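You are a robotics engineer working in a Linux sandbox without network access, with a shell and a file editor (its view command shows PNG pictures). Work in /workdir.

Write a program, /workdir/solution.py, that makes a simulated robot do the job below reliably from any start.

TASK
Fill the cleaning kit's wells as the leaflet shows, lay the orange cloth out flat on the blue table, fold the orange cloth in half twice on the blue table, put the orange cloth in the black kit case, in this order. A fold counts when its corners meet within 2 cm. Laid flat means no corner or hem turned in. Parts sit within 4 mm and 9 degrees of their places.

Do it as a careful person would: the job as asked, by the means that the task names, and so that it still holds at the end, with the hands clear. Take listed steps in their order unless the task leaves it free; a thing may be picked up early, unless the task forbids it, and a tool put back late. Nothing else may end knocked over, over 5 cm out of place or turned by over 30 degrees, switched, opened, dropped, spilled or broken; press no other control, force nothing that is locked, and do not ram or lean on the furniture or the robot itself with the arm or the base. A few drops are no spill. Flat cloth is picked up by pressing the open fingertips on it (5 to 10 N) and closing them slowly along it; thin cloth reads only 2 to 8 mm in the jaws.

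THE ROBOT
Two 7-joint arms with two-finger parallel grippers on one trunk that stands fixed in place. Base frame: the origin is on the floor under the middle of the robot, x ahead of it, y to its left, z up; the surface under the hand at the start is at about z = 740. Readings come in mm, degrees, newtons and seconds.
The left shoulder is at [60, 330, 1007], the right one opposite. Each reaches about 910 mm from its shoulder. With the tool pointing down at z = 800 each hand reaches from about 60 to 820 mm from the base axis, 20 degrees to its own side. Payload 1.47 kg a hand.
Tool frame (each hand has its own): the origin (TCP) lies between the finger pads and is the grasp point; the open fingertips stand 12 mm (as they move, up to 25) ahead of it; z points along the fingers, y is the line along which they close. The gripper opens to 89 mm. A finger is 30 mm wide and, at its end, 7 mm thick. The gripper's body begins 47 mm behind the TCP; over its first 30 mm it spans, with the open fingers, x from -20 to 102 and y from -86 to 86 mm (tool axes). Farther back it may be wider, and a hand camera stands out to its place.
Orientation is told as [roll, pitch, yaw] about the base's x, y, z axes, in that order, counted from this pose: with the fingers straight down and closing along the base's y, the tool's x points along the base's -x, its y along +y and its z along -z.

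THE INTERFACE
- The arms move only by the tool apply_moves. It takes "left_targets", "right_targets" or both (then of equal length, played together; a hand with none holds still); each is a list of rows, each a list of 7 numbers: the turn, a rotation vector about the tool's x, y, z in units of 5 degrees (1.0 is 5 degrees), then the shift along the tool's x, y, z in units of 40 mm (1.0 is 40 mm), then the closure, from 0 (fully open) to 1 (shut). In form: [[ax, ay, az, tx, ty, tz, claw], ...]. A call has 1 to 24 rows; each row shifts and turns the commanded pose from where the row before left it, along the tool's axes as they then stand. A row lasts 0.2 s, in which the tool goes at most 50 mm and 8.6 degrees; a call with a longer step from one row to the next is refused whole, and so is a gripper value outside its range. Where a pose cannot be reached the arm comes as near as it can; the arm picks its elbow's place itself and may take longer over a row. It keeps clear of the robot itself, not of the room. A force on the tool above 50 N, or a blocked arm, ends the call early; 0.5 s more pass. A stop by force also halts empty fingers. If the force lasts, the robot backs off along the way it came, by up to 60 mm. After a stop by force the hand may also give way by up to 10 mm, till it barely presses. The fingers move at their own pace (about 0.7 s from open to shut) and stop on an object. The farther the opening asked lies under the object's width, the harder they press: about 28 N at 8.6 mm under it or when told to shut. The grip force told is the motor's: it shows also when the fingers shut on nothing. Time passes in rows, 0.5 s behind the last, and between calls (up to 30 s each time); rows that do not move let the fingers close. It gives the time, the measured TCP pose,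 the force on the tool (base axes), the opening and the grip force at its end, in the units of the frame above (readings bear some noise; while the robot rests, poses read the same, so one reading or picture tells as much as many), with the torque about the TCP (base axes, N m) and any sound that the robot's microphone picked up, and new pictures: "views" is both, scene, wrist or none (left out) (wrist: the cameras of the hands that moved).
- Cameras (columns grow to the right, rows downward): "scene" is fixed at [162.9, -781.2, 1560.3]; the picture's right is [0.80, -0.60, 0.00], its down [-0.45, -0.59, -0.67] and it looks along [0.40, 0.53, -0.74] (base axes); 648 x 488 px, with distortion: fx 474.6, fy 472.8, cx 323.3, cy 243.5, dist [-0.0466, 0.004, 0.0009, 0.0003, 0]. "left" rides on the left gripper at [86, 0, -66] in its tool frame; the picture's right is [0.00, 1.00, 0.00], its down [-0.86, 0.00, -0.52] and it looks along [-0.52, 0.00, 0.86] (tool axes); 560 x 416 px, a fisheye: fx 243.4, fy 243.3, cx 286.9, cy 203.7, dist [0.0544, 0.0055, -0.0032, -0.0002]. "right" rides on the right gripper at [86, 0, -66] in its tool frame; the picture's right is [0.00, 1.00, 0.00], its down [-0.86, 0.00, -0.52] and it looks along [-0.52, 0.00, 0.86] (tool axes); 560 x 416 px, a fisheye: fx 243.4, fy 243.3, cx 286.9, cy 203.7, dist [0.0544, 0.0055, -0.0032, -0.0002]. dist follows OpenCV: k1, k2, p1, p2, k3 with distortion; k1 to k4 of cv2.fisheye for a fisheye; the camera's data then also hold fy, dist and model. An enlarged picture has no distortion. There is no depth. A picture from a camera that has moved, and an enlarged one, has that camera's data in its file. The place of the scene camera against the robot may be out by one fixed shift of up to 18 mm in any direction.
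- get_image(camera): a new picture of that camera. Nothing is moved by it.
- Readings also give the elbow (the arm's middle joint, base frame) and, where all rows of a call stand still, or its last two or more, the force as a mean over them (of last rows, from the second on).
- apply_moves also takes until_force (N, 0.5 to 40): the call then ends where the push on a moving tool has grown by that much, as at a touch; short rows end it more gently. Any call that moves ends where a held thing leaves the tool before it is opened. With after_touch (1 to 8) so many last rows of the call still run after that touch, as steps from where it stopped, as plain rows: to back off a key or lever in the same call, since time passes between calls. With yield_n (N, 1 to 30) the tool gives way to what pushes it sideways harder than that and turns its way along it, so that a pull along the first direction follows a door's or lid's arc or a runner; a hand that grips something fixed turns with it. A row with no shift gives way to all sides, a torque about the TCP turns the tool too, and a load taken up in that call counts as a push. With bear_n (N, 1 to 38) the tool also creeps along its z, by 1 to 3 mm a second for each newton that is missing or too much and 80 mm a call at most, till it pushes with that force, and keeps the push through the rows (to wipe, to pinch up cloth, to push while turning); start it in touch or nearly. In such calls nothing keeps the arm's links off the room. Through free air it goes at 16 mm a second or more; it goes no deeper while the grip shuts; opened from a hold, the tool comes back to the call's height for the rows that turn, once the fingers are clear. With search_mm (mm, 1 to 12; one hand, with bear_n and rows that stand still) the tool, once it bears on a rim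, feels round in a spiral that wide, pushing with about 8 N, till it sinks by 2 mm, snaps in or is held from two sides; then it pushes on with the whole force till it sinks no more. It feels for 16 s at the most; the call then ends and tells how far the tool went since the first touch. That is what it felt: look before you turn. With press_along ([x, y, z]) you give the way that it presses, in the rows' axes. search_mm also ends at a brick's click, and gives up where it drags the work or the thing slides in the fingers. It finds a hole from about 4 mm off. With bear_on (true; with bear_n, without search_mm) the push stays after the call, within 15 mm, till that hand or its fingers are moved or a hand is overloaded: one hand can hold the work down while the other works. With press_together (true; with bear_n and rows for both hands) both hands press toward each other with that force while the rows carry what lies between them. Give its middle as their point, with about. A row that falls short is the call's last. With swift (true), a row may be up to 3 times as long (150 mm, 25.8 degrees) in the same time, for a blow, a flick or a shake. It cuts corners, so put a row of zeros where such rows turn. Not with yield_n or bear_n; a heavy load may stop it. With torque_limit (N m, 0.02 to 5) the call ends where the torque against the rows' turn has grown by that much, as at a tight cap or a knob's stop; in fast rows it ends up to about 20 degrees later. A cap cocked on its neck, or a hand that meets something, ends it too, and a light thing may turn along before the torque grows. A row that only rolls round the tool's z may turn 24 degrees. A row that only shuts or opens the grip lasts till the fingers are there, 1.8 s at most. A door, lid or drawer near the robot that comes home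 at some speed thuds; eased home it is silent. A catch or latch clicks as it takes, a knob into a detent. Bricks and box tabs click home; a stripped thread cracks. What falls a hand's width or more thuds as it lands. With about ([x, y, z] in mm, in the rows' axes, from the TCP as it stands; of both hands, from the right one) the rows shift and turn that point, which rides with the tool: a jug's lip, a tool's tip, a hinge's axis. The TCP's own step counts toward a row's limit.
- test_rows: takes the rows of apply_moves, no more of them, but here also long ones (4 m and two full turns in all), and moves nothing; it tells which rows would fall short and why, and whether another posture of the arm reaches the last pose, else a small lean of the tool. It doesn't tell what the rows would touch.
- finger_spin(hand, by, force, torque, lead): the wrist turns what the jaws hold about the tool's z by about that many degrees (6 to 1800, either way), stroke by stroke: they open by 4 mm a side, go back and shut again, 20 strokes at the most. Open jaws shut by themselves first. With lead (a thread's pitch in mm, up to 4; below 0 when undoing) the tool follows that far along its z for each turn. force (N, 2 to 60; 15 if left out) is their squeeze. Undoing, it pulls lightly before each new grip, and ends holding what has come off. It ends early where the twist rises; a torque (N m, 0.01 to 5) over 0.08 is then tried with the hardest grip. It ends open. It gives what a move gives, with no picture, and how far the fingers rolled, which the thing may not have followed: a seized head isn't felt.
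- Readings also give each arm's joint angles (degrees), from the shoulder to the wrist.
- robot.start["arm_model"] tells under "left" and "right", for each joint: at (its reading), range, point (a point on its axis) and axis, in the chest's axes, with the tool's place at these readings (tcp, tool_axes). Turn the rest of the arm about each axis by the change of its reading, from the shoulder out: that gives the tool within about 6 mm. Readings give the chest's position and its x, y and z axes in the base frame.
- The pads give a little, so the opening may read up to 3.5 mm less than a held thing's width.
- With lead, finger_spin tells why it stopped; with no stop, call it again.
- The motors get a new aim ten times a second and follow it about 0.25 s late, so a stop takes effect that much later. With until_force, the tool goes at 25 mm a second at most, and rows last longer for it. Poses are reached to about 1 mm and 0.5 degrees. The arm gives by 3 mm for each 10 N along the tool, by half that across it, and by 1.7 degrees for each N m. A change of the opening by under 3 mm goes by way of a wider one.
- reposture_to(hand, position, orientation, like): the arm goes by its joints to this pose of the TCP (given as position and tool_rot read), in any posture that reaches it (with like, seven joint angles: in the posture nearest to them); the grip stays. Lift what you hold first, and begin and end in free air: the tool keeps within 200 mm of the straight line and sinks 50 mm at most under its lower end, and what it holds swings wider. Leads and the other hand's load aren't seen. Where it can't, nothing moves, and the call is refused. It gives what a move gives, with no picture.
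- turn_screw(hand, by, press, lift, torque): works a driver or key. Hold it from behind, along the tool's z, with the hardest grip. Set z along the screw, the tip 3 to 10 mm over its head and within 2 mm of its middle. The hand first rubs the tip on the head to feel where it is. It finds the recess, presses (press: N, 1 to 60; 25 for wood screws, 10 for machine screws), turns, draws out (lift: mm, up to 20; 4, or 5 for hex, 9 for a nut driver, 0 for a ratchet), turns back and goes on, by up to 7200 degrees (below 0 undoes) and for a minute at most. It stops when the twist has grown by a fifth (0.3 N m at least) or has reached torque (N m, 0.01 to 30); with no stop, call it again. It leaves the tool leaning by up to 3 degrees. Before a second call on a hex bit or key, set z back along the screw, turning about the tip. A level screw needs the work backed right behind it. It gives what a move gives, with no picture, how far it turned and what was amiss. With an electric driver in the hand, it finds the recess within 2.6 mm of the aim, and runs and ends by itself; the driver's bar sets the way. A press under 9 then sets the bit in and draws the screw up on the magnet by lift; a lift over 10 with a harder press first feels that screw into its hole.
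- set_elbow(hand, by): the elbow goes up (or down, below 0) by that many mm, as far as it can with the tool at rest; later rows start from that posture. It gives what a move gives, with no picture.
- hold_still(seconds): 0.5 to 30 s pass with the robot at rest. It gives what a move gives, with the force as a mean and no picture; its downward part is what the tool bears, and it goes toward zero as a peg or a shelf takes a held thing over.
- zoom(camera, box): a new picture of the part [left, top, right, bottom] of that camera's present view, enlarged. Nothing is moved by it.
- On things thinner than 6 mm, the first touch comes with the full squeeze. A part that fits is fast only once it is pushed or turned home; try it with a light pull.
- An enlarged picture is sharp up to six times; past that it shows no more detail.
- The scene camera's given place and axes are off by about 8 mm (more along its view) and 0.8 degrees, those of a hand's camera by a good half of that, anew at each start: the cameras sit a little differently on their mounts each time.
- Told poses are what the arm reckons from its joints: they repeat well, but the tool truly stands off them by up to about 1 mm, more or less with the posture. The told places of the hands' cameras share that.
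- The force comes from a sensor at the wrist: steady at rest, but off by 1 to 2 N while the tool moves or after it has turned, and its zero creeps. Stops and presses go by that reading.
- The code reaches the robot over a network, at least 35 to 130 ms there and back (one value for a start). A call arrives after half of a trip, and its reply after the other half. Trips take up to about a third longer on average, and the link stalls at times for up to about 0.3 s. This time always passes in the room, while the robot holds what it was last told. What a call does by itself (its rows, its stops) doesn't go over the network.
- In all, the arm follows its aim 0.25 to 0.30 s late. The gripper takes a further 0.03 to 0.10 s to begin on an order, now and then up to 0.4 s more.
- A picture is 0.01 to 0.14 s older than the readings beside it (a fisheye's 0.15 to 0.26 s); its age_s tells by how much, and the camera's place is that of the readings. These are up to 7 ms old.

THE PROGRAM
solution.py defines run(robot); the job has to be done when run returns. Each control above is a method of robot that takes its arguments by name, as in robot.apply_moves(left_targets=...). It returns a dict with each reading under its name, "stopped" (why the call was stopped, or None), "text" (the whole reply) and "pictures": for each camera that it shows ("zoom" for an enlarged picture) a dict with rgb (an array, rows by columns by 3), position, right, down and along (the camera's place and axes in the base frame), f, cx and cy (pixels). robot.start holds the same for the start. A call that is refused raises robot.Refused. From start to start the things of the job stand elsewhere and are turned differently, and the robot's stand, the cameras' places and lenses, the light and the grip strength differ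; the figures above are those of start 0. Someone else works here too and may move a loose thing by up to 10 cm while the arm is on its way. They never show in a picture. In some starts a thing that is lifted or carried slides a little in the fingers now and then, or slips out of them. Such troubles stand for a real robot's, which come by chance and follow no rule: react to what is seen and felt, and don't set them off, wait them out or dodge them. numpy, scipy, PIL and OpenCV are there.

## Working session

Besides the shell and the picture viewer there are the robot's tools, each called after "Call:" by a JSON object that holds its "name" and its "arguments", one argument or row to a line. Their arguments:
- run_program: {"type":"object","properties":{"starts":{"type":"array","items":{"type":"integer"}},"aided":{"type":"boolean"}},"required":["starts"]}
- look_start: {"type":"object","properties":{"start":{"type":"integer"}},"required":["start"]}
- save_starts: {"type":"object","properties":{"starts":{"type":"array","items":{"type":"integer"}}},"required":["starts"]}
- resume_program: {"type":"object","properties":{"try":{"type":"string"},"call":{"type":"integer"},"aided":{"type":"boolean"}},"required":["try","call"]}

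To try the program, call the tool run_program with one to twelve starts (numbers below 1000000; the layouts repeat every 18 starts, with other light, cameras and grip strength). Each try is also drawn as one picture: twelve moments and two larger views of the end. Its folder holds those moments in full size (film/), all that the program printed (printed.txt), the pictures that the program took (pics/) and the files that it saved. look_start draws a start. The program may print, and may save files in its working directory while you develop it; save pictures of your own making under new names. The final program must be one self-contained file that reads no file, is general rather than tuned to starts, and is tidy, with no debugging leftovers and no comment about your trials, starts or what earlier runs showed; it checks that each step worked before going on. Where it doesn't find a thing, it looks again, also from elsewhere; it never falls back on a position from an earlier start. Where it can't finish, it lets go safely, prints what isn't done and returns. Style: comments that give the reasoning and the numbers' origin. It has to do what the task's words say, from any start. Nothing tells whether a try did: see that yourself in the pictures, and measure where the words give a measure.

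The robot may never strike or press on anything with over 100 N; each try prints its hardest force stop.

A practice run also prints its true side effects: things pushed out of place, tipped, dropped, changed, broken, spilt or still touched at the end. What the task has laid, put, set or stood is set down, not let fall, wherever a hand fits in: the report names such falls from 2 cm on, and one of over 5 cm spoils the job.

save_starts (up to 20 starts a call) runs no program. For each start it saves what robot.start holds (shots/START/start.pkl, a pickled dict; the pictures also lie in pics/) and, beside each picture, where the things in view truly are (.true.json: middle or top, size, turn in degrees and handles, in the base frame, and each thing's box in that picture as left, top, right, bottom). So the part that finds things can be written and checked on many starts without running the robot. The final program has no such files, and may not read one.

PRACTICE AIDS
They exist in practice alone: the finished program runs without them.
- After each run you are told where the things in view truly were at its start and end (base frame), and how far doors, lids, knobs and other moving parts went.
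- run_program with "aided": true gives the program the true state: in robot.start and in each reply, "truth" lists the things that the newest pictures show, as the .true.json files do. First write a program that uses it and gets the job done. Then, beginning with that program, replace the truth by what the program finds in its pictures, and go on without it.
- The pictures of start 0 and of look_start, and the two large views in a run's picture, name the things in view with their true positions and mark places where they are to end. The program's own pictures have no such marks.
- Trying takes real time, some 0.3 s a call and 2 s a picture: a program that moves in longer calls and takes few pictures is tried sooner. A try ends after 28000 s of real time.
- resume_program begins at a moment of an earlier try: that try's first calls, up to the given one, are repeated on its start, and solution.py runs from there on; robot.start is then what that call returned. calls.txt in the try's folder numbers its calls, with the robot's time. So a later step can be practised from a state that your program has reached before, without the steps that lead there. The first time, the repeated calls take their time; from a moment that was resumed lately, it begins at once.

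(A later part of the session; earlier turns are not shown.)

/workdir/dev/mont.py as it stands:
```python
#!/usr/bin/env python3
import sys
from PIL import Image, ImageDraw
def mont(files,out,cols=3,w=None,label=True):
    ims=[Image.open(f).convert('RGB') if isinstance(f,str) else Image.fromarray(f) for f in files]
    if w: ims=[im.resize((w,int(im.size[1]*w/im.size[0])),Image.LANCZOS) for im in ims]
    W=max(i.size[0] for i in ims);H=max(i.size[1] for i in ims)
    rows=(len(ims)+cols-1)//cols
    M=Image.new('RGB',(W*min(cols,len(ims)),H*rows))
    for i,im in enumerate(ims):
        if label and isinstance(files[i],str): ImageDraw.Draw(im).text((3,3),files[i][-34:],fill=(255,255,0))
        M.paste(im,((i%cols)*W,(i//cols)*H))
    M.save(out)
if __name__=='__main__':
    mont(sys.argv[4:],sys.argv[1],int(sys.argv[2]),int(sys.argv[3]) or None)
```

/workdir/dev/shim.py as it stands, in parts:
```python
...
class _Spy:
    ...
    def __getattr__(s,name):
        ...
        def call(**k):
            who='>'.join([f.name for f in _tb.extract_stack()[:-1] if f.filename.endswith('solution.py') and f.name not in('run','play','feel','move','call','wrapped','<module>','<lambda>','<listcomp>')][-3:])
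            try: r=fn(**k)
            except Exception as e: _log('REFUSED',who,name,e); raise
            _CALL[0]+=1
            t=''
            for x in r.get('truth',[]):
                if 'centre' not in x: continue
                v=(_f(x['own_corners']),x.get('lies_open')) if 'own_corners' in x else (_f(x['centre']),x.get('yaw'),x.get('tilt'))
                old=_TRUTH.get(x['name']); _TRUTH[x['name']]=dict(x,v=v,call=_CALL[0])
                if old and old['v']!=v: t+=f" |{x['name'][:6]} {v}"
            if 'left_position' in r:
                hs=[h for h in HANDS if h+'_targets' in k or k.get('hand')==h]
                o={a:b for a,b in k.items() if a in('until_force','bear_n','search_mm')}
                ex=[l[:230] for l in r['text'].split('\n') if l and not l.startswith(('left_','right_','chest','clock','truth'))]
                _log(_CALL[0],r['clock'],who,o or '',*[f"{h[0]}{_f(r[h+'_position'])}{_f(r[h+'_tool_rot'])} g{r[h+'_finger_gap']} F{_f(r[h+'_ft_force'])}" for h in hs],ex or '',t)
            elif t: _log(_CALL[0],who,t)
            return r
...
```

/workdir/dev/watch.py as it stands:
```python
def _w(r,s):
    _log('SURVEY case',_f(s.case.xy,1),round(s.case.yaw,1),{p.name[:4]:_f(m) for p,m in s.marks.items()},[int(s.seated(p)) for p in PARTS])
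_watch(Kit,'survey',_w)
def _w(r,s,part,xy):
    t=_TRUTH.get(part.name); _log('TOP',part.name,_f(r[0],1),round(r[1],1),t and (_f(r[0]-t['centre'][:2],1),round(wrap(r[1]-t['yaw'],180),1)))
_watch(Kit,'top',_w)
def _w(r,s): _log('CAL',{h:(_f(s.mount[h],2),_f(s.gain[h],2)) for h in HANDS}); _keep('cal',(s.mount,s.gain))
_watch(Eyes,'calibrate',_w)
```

Call:
{"name": "run_program", "arguments": {
  "starts": [108,111,114],
  "aided": true
}}

```text
start 108: the program ran to its end; ended at 126 s after 83 calls; force stops 0; side effects: none; picture: runs/024_start108/film.png
truly, at the start (base frame, mm): solvent bottle middle [653.0, -310.0, 784.0], turned 165.0 degrees; swab tube middle [674.0, -152.0, 781.0], turned 86.0 degrees; reel cleaner middle [671.0, -207.0, 776.0], turned -148.0 degrees; orange cloth middle [622.0, 219.0, 757.0], its own corners [[572.0, 295.0, 746.0], [615.0, 216.0, 741.0], [558.0, 186.0, 757.0], [682.0, 321.0, 741.0]], 26% lying open; blue table top [680.0, 50.0, 740.0], turned -90.0 degrees; black kit case top [490.0, -204.0, 744.0], turned -90.0 degrees
truly, at the end (base frame, mm): solvent bottle middle [551.0, -342.0, 787.0], turned -165.0 degrees; swab tube middle [491.0, -342.0, 785.0], turned 176.0 degrees; reel cleaner middle [430.0, -342.0, 780.0], turned -90.0 degrees; orange cloth middle [622.0, 219.0, 757.0], its own corners [[572.0, 295.0, 746.0], [615.0, 216.0, 741.0], [558.0, 186.0, 757.0], [682.0, 321.0, 741.0]], 26% lying open; blue table top [680.0, 50.0, 740.0], turned -90.0 degrees; black kit case top [490.0, -204.0, 744.0], turned -90.0 degrees; black kit case middle [490.0, -240.0, 755.0], turned -90.0 degrees

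start 111: the program ran to its end; ended at 150 s after 84 calls; force stops 0; side effects: none; picture: runs/024_start111/film.png
truly, at the start (base frame, mm): solvent bottle middle [631.0, -355.0, 784.0], turned 75.0 degrees; swab tube middle [706.0, -317.0, 781.0], turned -6.0 degrees; reel cleaner middle [725.0, -165.0, 776.0], turned 62.0 degrees; orange cloth middle [508.0, 220.0, 761.0], its own corners [[413.0, 243.0, 752.0], [482.0, 205.0, 743.0], [539.0, 124.0, 784.0], [545.0, 347.0, 741.0]], 28% lying open; blue table top [680.0, 0.0, 740.0], turned -90.0 degrees; black kit case top [490.0, -254.0, 744.0], turned -90.0 degrees
truly, at the end (base frame, mm): solvent bottle middle [546.0, -395.0, 787.0], turned 76.0 degrees; swab tube middle [484.0, -395.0, 785.0], turned 54.0 degrees; reel cleaner middle [423.0, -393.0, 780.0], turned -91.0 degrees; orange cloth middle [508.0, 220.0, 761.0], its own corners [[413.0, 243.0, 752.0], [482.0, 205.0, 743.0], [539.0, 124.0, 784.0], [545.0, 347.0, 741.0]], 28% lying open; blue table top [680.0, 0.0, 740.0], turned -90.0 degrees; black kit case top [485.0, -256.0, 744.0], turned -91.0 degrees

start 114: the program crashed; ended at 207 s after 147 calls; force stops 0; side effects: none; picture: runs/024_start114/film.png
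truly, at the start (base frame, mm): solvent bottle middle [772.0, -178.0, 784.0], turned -80.0 degrees; swab tube middle [632.0, -241.0, 781.0], turned -50.0 degrees; reel cleaner middle [650.0, -147.0, 776.0], turned -125.0 degrees; orange cloth middle [637.0, 254.0, 761.0], its own corners [[560.0, 306.0, 745.0], [633.0, 255.0, 741.0], [591.0, 197.0, 751.0], [675.0, 352.0, 741.0]], 26% lying open; blue table top [680.0, 50.0, 740.0], turned -90.0 degrees; black kit case top [490.0, -204.0, 744.0], turned -90.0 degrees; black kit case middle [490.0, -240.0, 755.0], turned -90.0 degrees
truly, at the end (base frame, mm): solvent bottle middle [553.0, -343.0, 787.0], turned 11.0 degrees; swab tube middle [632.0, -241.0, 781.0], turned -50.0 degrees; reel cleaner middle [650.0, -147.0, 776.0], turned -125.0 degrees; orange cloth middle [637.0, 254.0, 761.0], its own corners [[560.0, 306.0, 745.0], [633.0, 255.0, 741.0], [591.0, 197.0, 751.0], [675.0, 352.0, 741.0]], 26% lying open; blue table top [680.0, 50.0, 740.0], turned -90.0 degrees; black kit case top [490.0, -204.0, 744.0], turned -90.0 degrees; black kit case middle [490.0, -240.0, 755.0], turned -90.0 degrees; leaflet middle [906.0, -230.0, 873.0], turned -90.0 degrees
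Traceback (most recent call last):
  File "solution.py", line 756, in run
    try: _run(_Spy(robot))
         ~~~~^^^^^^^^^^^^^
  File "solution.py", line 706, in run
    kit.fill()
    ~~~~~~~~^^
  File "solution.py", line 599, in fill
    raise Setback('not in its well: ' + ', '.join(part.name for part in missing))
<run_path>.Setback: not in its well: swab tube, reel cleaner
```

```bash
cd /workdir; cut -c1-250 runs/024_start108/log.txt | sed -n '8,48p'; grep -h "PRINT\|CRASH" runs/024*/log.txt | cut -c1-200 | head
```

```text
CAL {'left': ([3.18, -0.03, -0.23, -0.33, 0.04, -0.29], [1.01, 1.07, 1.2]), 'right': ([-0.64, 3.22, -0.42, 0.13, 0.16, 0.22], [0.96, 1.03, 1.14])}
18 24.7 survey>views>travel  r[490, -58, 1106][0, 13, 180] g88.7 F[0, 1, -2] ["right joints allow a turn about the tool's z of: [180.0, -210.0]"] 
20 26.8 survey>views>travel  r[344, -179, 1091][0, 27, 180] g88.7 F[0, 1, -2] ["right joints allow a turn about the tool's z of: [150.0, -260.0]"] 
22 29.1 survey>views>travel  r[490, -302, 1108][0, 13, -180] g88.7 F[0, 1, -2] ["right joints allow a turn about the tool's z of: [220.0, -180.0]"] 
SURVEY case [488.5, -241.6] 269.9 {'solv': [652, -310, 825], 'swab': [675, -151, 763], 'reel': [672, -206, 788]} [0, 0, 0]
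24 32.1 fill>pick>travel  r[566, -310, 899][0, 0, -180] g88.7 F[0, 0, -2] ["right joints allow a turn about the tool's z of: [170.0, -210.0]"] 
TOP solvent bottle [652.5, -310.1] -135.1 ([-0.5, -0.1], 59.9)
26 34.4 fill>pick>travel  r[653, -309, 866][0, 0, 150] g51.7 F[0, 1, -2] ["right joints allow a turn about the tool's z of: [150.0, -240.0]"] 
TOP solvent bottle [653.0, -309.7] 149.9 ([-0.0, 0.3], -15.1)
28 37.7 fill>pick {'until_force': 6} r[652, -311, 800][0, 0, 150] g51.7 F[0, 0, 0] ["right joints allow a turn about the tool's z of: [170.0, -240.0]"] 
29 39.5 fill>pick>grip  r[652, -311, 801][0, 0, 150] g33.6 F[0, 1, 0] ["right joints allow a turn about the tool's z of: [170.0, -240.0]"]  |solven ([652, -311, 784], 165.0, 0)
30 41.1 fill>pick  r[652, -311, 906][0, 0, 150] g33.6 F[0, 0, -1] ["right joints allow a turn about the tool's z of: [150.0, -240.0]"]  |solven ([652, -312, 888], 165.0, 0)
31 43.1 fill>insert  r[464, -343, 906][0, 0, 180] g33.6 F[0, 0, -1] ["right joints allow a turn about the tool's z of: [180.0, -170.0]"]  |solven ([464, -343, 888], -165.0, 1)
33 45.3 fill>insert  r[552, -342, 846][0, 1, -180] g33.6 F[0, 0, -1] ["right joints allow a turn about the tool's z of: [180.0, -210.0]"]  |solven ([552, -342, 829], -165.0, 0)
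34 49.2 fill>insert {'until_force': 4} r[551, -343, 805][0, 0, 180] g33.6 F[0, 0, 0] ["right joints allow a turn about the tool's z of: [180.0, -210.0]", "stopped in row 16 (right hand): the force on the tool changed by as much as was asked; the comm
35 50.6 fill>insert>grip {'bear_n': 8} r[552, -342, 805][0, 0, 180] g33.6 F[-2, 0, 7] ["right joints allow a turn about the tool's z of: [180.0, -210.0]"]  |solven ([551, -343, 787], -165.0, 0)
36 52.0 insert>let_go>grip  r[552, -342, 805][0, 0, 180] g47.7 F[0, 0, 0] ["right joints allow a turn about the tool's z of: [180.0, -210.0]"]  |solven ([551, -342, 787], -165.0, 0)
37 53.5 fill>insert>let_go  r[551, -342, 871][0, 0, 180] g47.7 F[0, 0, 0] ["right joints allow a turn about the tool's z of: [180.0, -210.0]"] 
38 55.9 survey>views>travel  r[491, -299, 1106][0, 13, -180] g88.7 F[0, 0, 0] ["right joints allow a turn about the tool's z of: [220.0, -180.0]"] 
40 58.0 survey>views>travel  r[343, -181, 1091][0, 27, 180] g88.7 F[0, 0, 0] ["right joints allow a turn about the tool's z of: [150.0, -260.0]"] 
42 60.0 survey>views>travel  r[491, -57, 1106][0, 13, -180] g88.7 F[0, 0, 0] ["right joints allow a turn about the tool's z of: [180.0, -210.0]"] 
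SURVEY case [488.5, -241.0] 270.0 {'solv': [550, -342, 829], 'swab': [674, -151, 765], 'reel': [671, -206, 790]} [1, 0, 0]
44 63.5 fill>pick>travel  r[588, -150, 898][0, 0, -180] g88.7 F[0, 0, 0] ["right joints allow a turn about the tool's z of: [150.0, -230.0]"] 
TOP swab tube [674.4, -153.4] -162.6 ([0.4, -1.4], -68.6)
46 67.1 fill>pick>travel  r[674, -153, 861][0, 0, 90] g41.2 F[0, 0, 1] ["right joints allow a turn about the tool's z of: [70.0, -310.0]"] 
TOP swab tube [674.0, -147.6] 100.8 ([0.0, 4.4], 14.8)
48 70.1 fill>pick {'until_force': 6} r[675, -153, 802][0, 0, 90] g41.2 F[0, 0, 0] ["right joints allow a turn about the tool's z of: [90.0, -310.0]"] 
49 71.2 fill>pick>grip  r[675, -153, 802][0, 0, 90] g22.4 F[0, 0, 0] ["right joints allow a turn about the tool's z of: [90.0, -310.0]"]  |swab t ([675, -152, 781], 86.0, 0)
50 72.8 fill>pick  r[674, -153, 907][0, 0, 90] g22.4 F[0, 0, 0] ["right joints allow a turn about the tool's z of: [70.0, -310.0]"]  |swab t ([674, -152, 886], 86.0, 0)
51 75.9 fill>insert  r[404, -342, 908][0, 0, -180] g22.4 F[0, 0, -1] ["right joints allow a turn about the tool's z of: [230.0, -180.0]"]  |swab t ([402, -343, 887], 176.0, 0)
53 78.1 fill>insert  r[493, -342, 848][0, 0, 180] g22.4 F[0, 0, -1] ["right joints allow a turn about the tool's z of: [170.0, -210.0]"]  |swab t ([491, -342, 827], 176.0, 1)
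54 81.9 fill>insert {'until_force': 4} r[492, -342, 806][0, 0, 180] g22.4 F[1, 0, 1] ["right joints allow a turn about the tool's z of: [170.0, -210.0]", "stopped in row 15 (right hand): the force on the tool changed by as much as was asked; the comm
55 83.3 fill>insert>grip {'bear_n': 8} r[493, -342, 806][0, 0, 180] g22.4 F[-1, 0, 8] ["right joints allow a turn about the tool's z of: [170.0, -210.0]"] 
56 84.7 insert>let_go>grip  r[492, -342, 806][0, 0, 180] g35.9 F[0, 0, 0] ["right joints allow a turn about the tool's z of: [170.0, -210.0]"] 
57 86.1 fill>insert>let_go  r[491, -342, 872][0, 0, -180] g35.9 F[0, 0, 0] ["right joints allow a turn about the tool's z of: [170.0, -170.0]"] 
58 88.5 survey>views>travel  r[490, -301, 1106][0, 13, 180] g88.7 F[0, 0, 0] ["right joints allow a turn about the tool's z of: [220.0, -180.0]"] 
60 90.6 survey>views>travel  r[343, -179, 1092][0, 27, 180] g88.7 F[0, 0, 0] ["right joints allow a turn about the tool's z of: [120.0, -260.0]"] 
62 92.7 survey>views>travel  r[491, -58, 1107][0, 13, 180] g88.7 F[0, 0, 0] ["right joints allow a turn about the tool's z of: [180.0, -210.0]"] 
SURVEY case [488.4, -241.2] 270.0 {'solv': [550, -342, 828], 'swab': [489, -340, 797], 'reel': [671, -206, 788]} [1, 1, 0]
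64 96.4 fill>pick>travel  r[585, -205, 899][0, 0, -180] g88.7 F[0, 0, 0] ["right joints allow a turn about the tool's z of: [200.0, -180.0]"] 
TOP reel cleaner [670.8, -207.0] -147.8 ([-0.2, 0.0], 0.2)
PRINT swab tube: it is no longer where it was seen
PRINT swab tube: it is no longer where it was seen
PRINT swab tube: it is no longer where it was seen
PRINT swab tube: it is no longer where it was seen
PRINT swab tube: it is no longer where it was seen
PRINT swab tube: it is no longer where it was seen
PRINT swab tube: it is no longer where it was seen
PRINT swab tube: it is no longer where it was seen
PRINT swab tube: it is no longer where it was seen
PRINT swab tube: it is no longer where it was seen
```

```bash
cd /workdir && sed -i "s/('left_','right_','chest','clock','truth')/('left_','right_','left joints','right joints','chest','clock','truth')/; s/ex=\[l\[:230\] for/ex=[l.replace('the force on the tool changed by as much as was asked','touch').split('; the comm')[0][:260] for/" dev/shim.py; cat > dev/L <<'E'
#!/bin/bash
# L run pattern
sed -E 's/\["(left|right) joints allow[^"]*"\]//; s/"(left|right) joints allow[^"]*",? ?//g' /workdir/runs/$1/log.txt | grep -E "${2:-.}" | cut -c1-${3:-260}
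E
chmod +x dev/L; dev/L 024_start111 "insert|TOP|SURVEY" 400 | grep -v let_go| sed -n '1,40p'; dev/L 024_start114 | sed -n '29,33p'; ls runs/024_start114/pics | grep png | sed -n '20,26p'
```

```text
SURVEY case [488.4, -289.9] 269.8 {'solv': [629, -354, 822], 'swab': [702, -314, 773], 'reel': [724, -166, 782]} [0, 0, 0]
TOP solvent bottle [630.2, -355.1] -157.7 ([-0.8, -0.1], -52.7)
TOP solvent bottle [634.8, -355.0] 177.7 ([3.8, 0.0], -77.3)
31 44.5 fill>insert  r[464, -393, 906][0, 0, 180] g33.7 F[0, 0, -1]   |solven ([465, -394, 888], 76.0, 1)
32 fill>insert>shot  |solven ([465, -393, 888], 76.0, 1)
33 46.9 fill>insert  r[551, -392, 845][0, 0, -180] g33.7 F[0, 0, -1]   |solven ([553, -392, 828], 76.0, 1)
34 50.6 fill>insert {'until_force': 4} r[551, -392, 806][0, 0, -180] g33.7 F[0, 0, 0] ["stopped in row 15 (right hand): the force on the tool changed by as much as was asked; the commanded pose now lies on the row's line, as far along as the tool got"]  |solven ([552, -392, 788], 76.0, 1)
35 52.1 fill>insert>grip {'bear_n': 8} r[551, -392, 806][0, 0, -180] g33.7 F[-3, 0, 8]   |solven ([553, -392, 788], 76.0, 1)
SURVEY case [488.9, -290.0] 269.7 {'solv': [551, -392, 825], 'swab': [702, -314, 773], 'reel': [725, -165, 781]} [1, 0, 0]
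TOP swab tube [705.2, -316.9] -157.4 ([-0.8, 0.1], 28.6)
TOP swab tube [705.7, -317.6] 129.9 ([-0.3, -0.6], -44.1)
51 78.2 fill>insert  r[404, -393, 907][0, 0, 180] g22.0 F[0, 0, 0]   |swab t ([403, -393, 886], 54.0, 1)
52 fill>insert>shot  |swab t ([404, -393, 886], 54.0, 1)
53 80.5 fill>insert  r[492, -392, 848][0, 0, 180] g22.0 F[0, 0, 0]   |swab t ([492, -393, 827], 54.0, 0)
54 84.5 fill>insert {'until_force': 4} r[490, -392, 806][0, 0, -180] g22.0 F[0, 0, 1] ["stopped in row 16 (right hand): the force on the tool changed by as much as was asked; the commanded pose now lies on the row's line, as far along as the tool got"]  |swab t ([491, -392, 785], 54.0, 1)
55 86.0 fill>insert>grip {'bear_n': 8} r[491, -393, 806][0, 0, -180] g22.0 F[-2, 1, 8]   |swab t ([491, -393, 785], 54.0, 0)
SURVEY case [489.2, -290.0] 269.7 {'solv': [551, -392, 826], 'swab': [491, -386, 787], 'reel': [725, -165, 782]} [1, 1, 0]
TOP reel cleaner [723.8, -165.9] 62.4 ([-1.2, -0.9], 0.4)
TOP reel cleaner [724.3, -166.3] 62.4 ([-0.7, -1.3], 0.4)
71 114.0 fill>insert  r[428, -304, 906][0, 0, 89] g28.1 F[0, 0, 0]   |reel c ([428, -305, 880], -91.0, 1)
73 116.3 fill>insert  r[430, -392, 848][0, 0, 90] g28.1 F[0, 0, 0]   |reel c ([431, -394, 821], -90.0, 1)
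74 118.7 fill>insert {'until_force': 4} r[430, -392, 830][0, 0, 90] g28.1 F[0, 0, -1] ["stopped in row 8 (right hand): the force on the tool changed by as much as was asked; the commanded pose now lies on the row's line, as far along as the tool got"]  |reel c ([430, -394, 803], -90.0, 1)
75 137.6 fill>insert>grip {'bear_n': 10, 'search_mm': 5} r[422, -392, 806][-1, 0, 89] g28.1 F[0, -2, 7] ['the right tool went since the first touch: [-8.5, 0.5, 0.0]']  |solven ([546, -395, 787], 76.0, 0) |swab t ([484, -395, 785], 54.0, 0) |reel c ([422, -393, 780], -91.0, 1) |black  ([485, -293, 755], -91.0, 0)
76 139.1 fill>insert>grip {'bear_n': 8} r[422, -392, 806][-1, 0, 89] g28.1 F[0, -2, 7]  
SURVEY case [483.9, -292.9] 268.9 {'solv': [545, -395, 825], 'swab': [484, -389, 787], 'reel': [422, -394, 794]} [1, 1, 1]
42 66.6 survey>views>travel  r[492, -58, 1106][0, 13, -180] g88.7 F[0, 0, 0]  
SURVEY case [489.4, -240.1] 269.7 {'solv': [552, -343, 825], 'swab': [632, -238, 773], 'reel': [650, -146, 786]} [1, 0, 0]
44 70.3 fill>pick>travel  r[546, -239, 900][0, 0, 180] g88.7 F[0, 0, 0]  
TOP swab tube [632.1, -241.5] -156.9 ([0.1, -0.5], 73.1)
46 72.4 fill>pick>travel  r[632, -241, 861][0, 0, -165] g40.9 F[0, 0, 1]  
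047_zoom.png
049_zoom.png
051_zoom.png
054_zoom.png
056_zoom.png
058_zoom.png
061_zoom.png
```

```bash
cd /workdir && python3 dev/mont.py pics/a.png 4 250 runs/024_start114/pics/04{5,7}_zoom.png runs/024_start111/pics/0{52,72}_zoom.png
```

```text
Traceback (most recent call last):
  File "/workdir/dev/mont.py", line 15, in <module>
    mont(sys.argv[4:],sys.argv[1],int(sys.argv[2]),int(sys.argv[3]) or None)
    ~~~~^^^^^^^^^^^^^^^^^^^^^^^^^^^^^^^^^^^^^^^^^^^^^^^^^^^^^^^^^^^^^^^^^^^^
  File "/workdir/dev/mont.py", line 5, in mont
    ims=[Image.open(f).convert('RGB') if isinstance(f,str) else Image.fromarray(f) for f in files]
         ~~~~~~~~~~^^^
FileNotFoundError: [Errno 2] No such file or directory: 'runs/024_start114/pics/045_zoom.png'
```

View /workdir/pics/a.png

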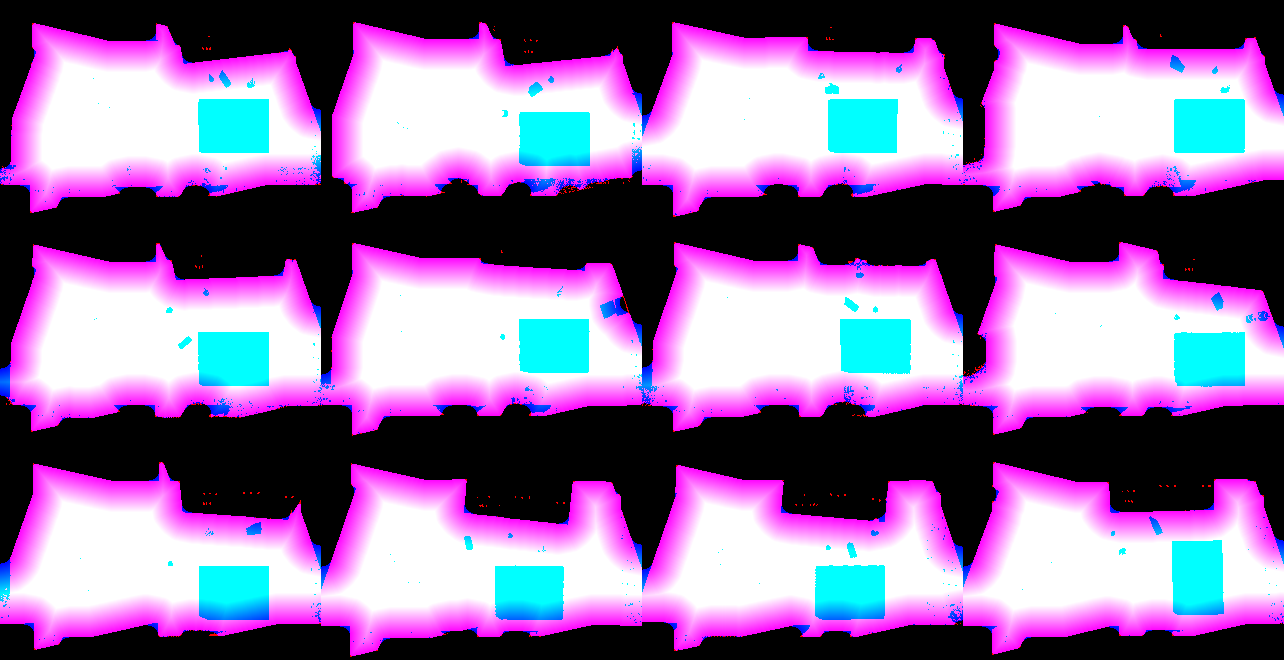

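```bash
cd /workdir && ls runs/024_start114/pics | grep png | tr '\n' ' ' | cut -c1-400; sed -n '44,48p' runs/024_start114/calls.txt; python3 dev/mont.py pics/a.png 4 200 $(ls runs/024_start114/pics/*zoom.png | sed -n '14,21p')
```

```text
000_left.png 000_right.png 000_scene.png 002_left.png 003_right.png 008_zoom.png 009_zoom.png 011_zoom.png 012_zoom.png 015_zoom.png 016_zoom.png 018_zoom.png 019_zoom.png 022_zoom.png 024_zoom.png 026_zoom.png 029_zoom.png 031_zoom.png 038_zoom.png 047_zoom.png 049_zoom.png 051_zoom.png 054_zoom.png 056_zoom.png 058_zoom.png 061_zoom.png 063_zoom.png 066_zoom.png 068_zoom.png 071_zoom.png 073_zoo
44 70.3 s apply_moves
45 70.5 s zoom
46 72.4 s apply_moves
47 72.6 s zoom
48 75.3 s apply_moves
```

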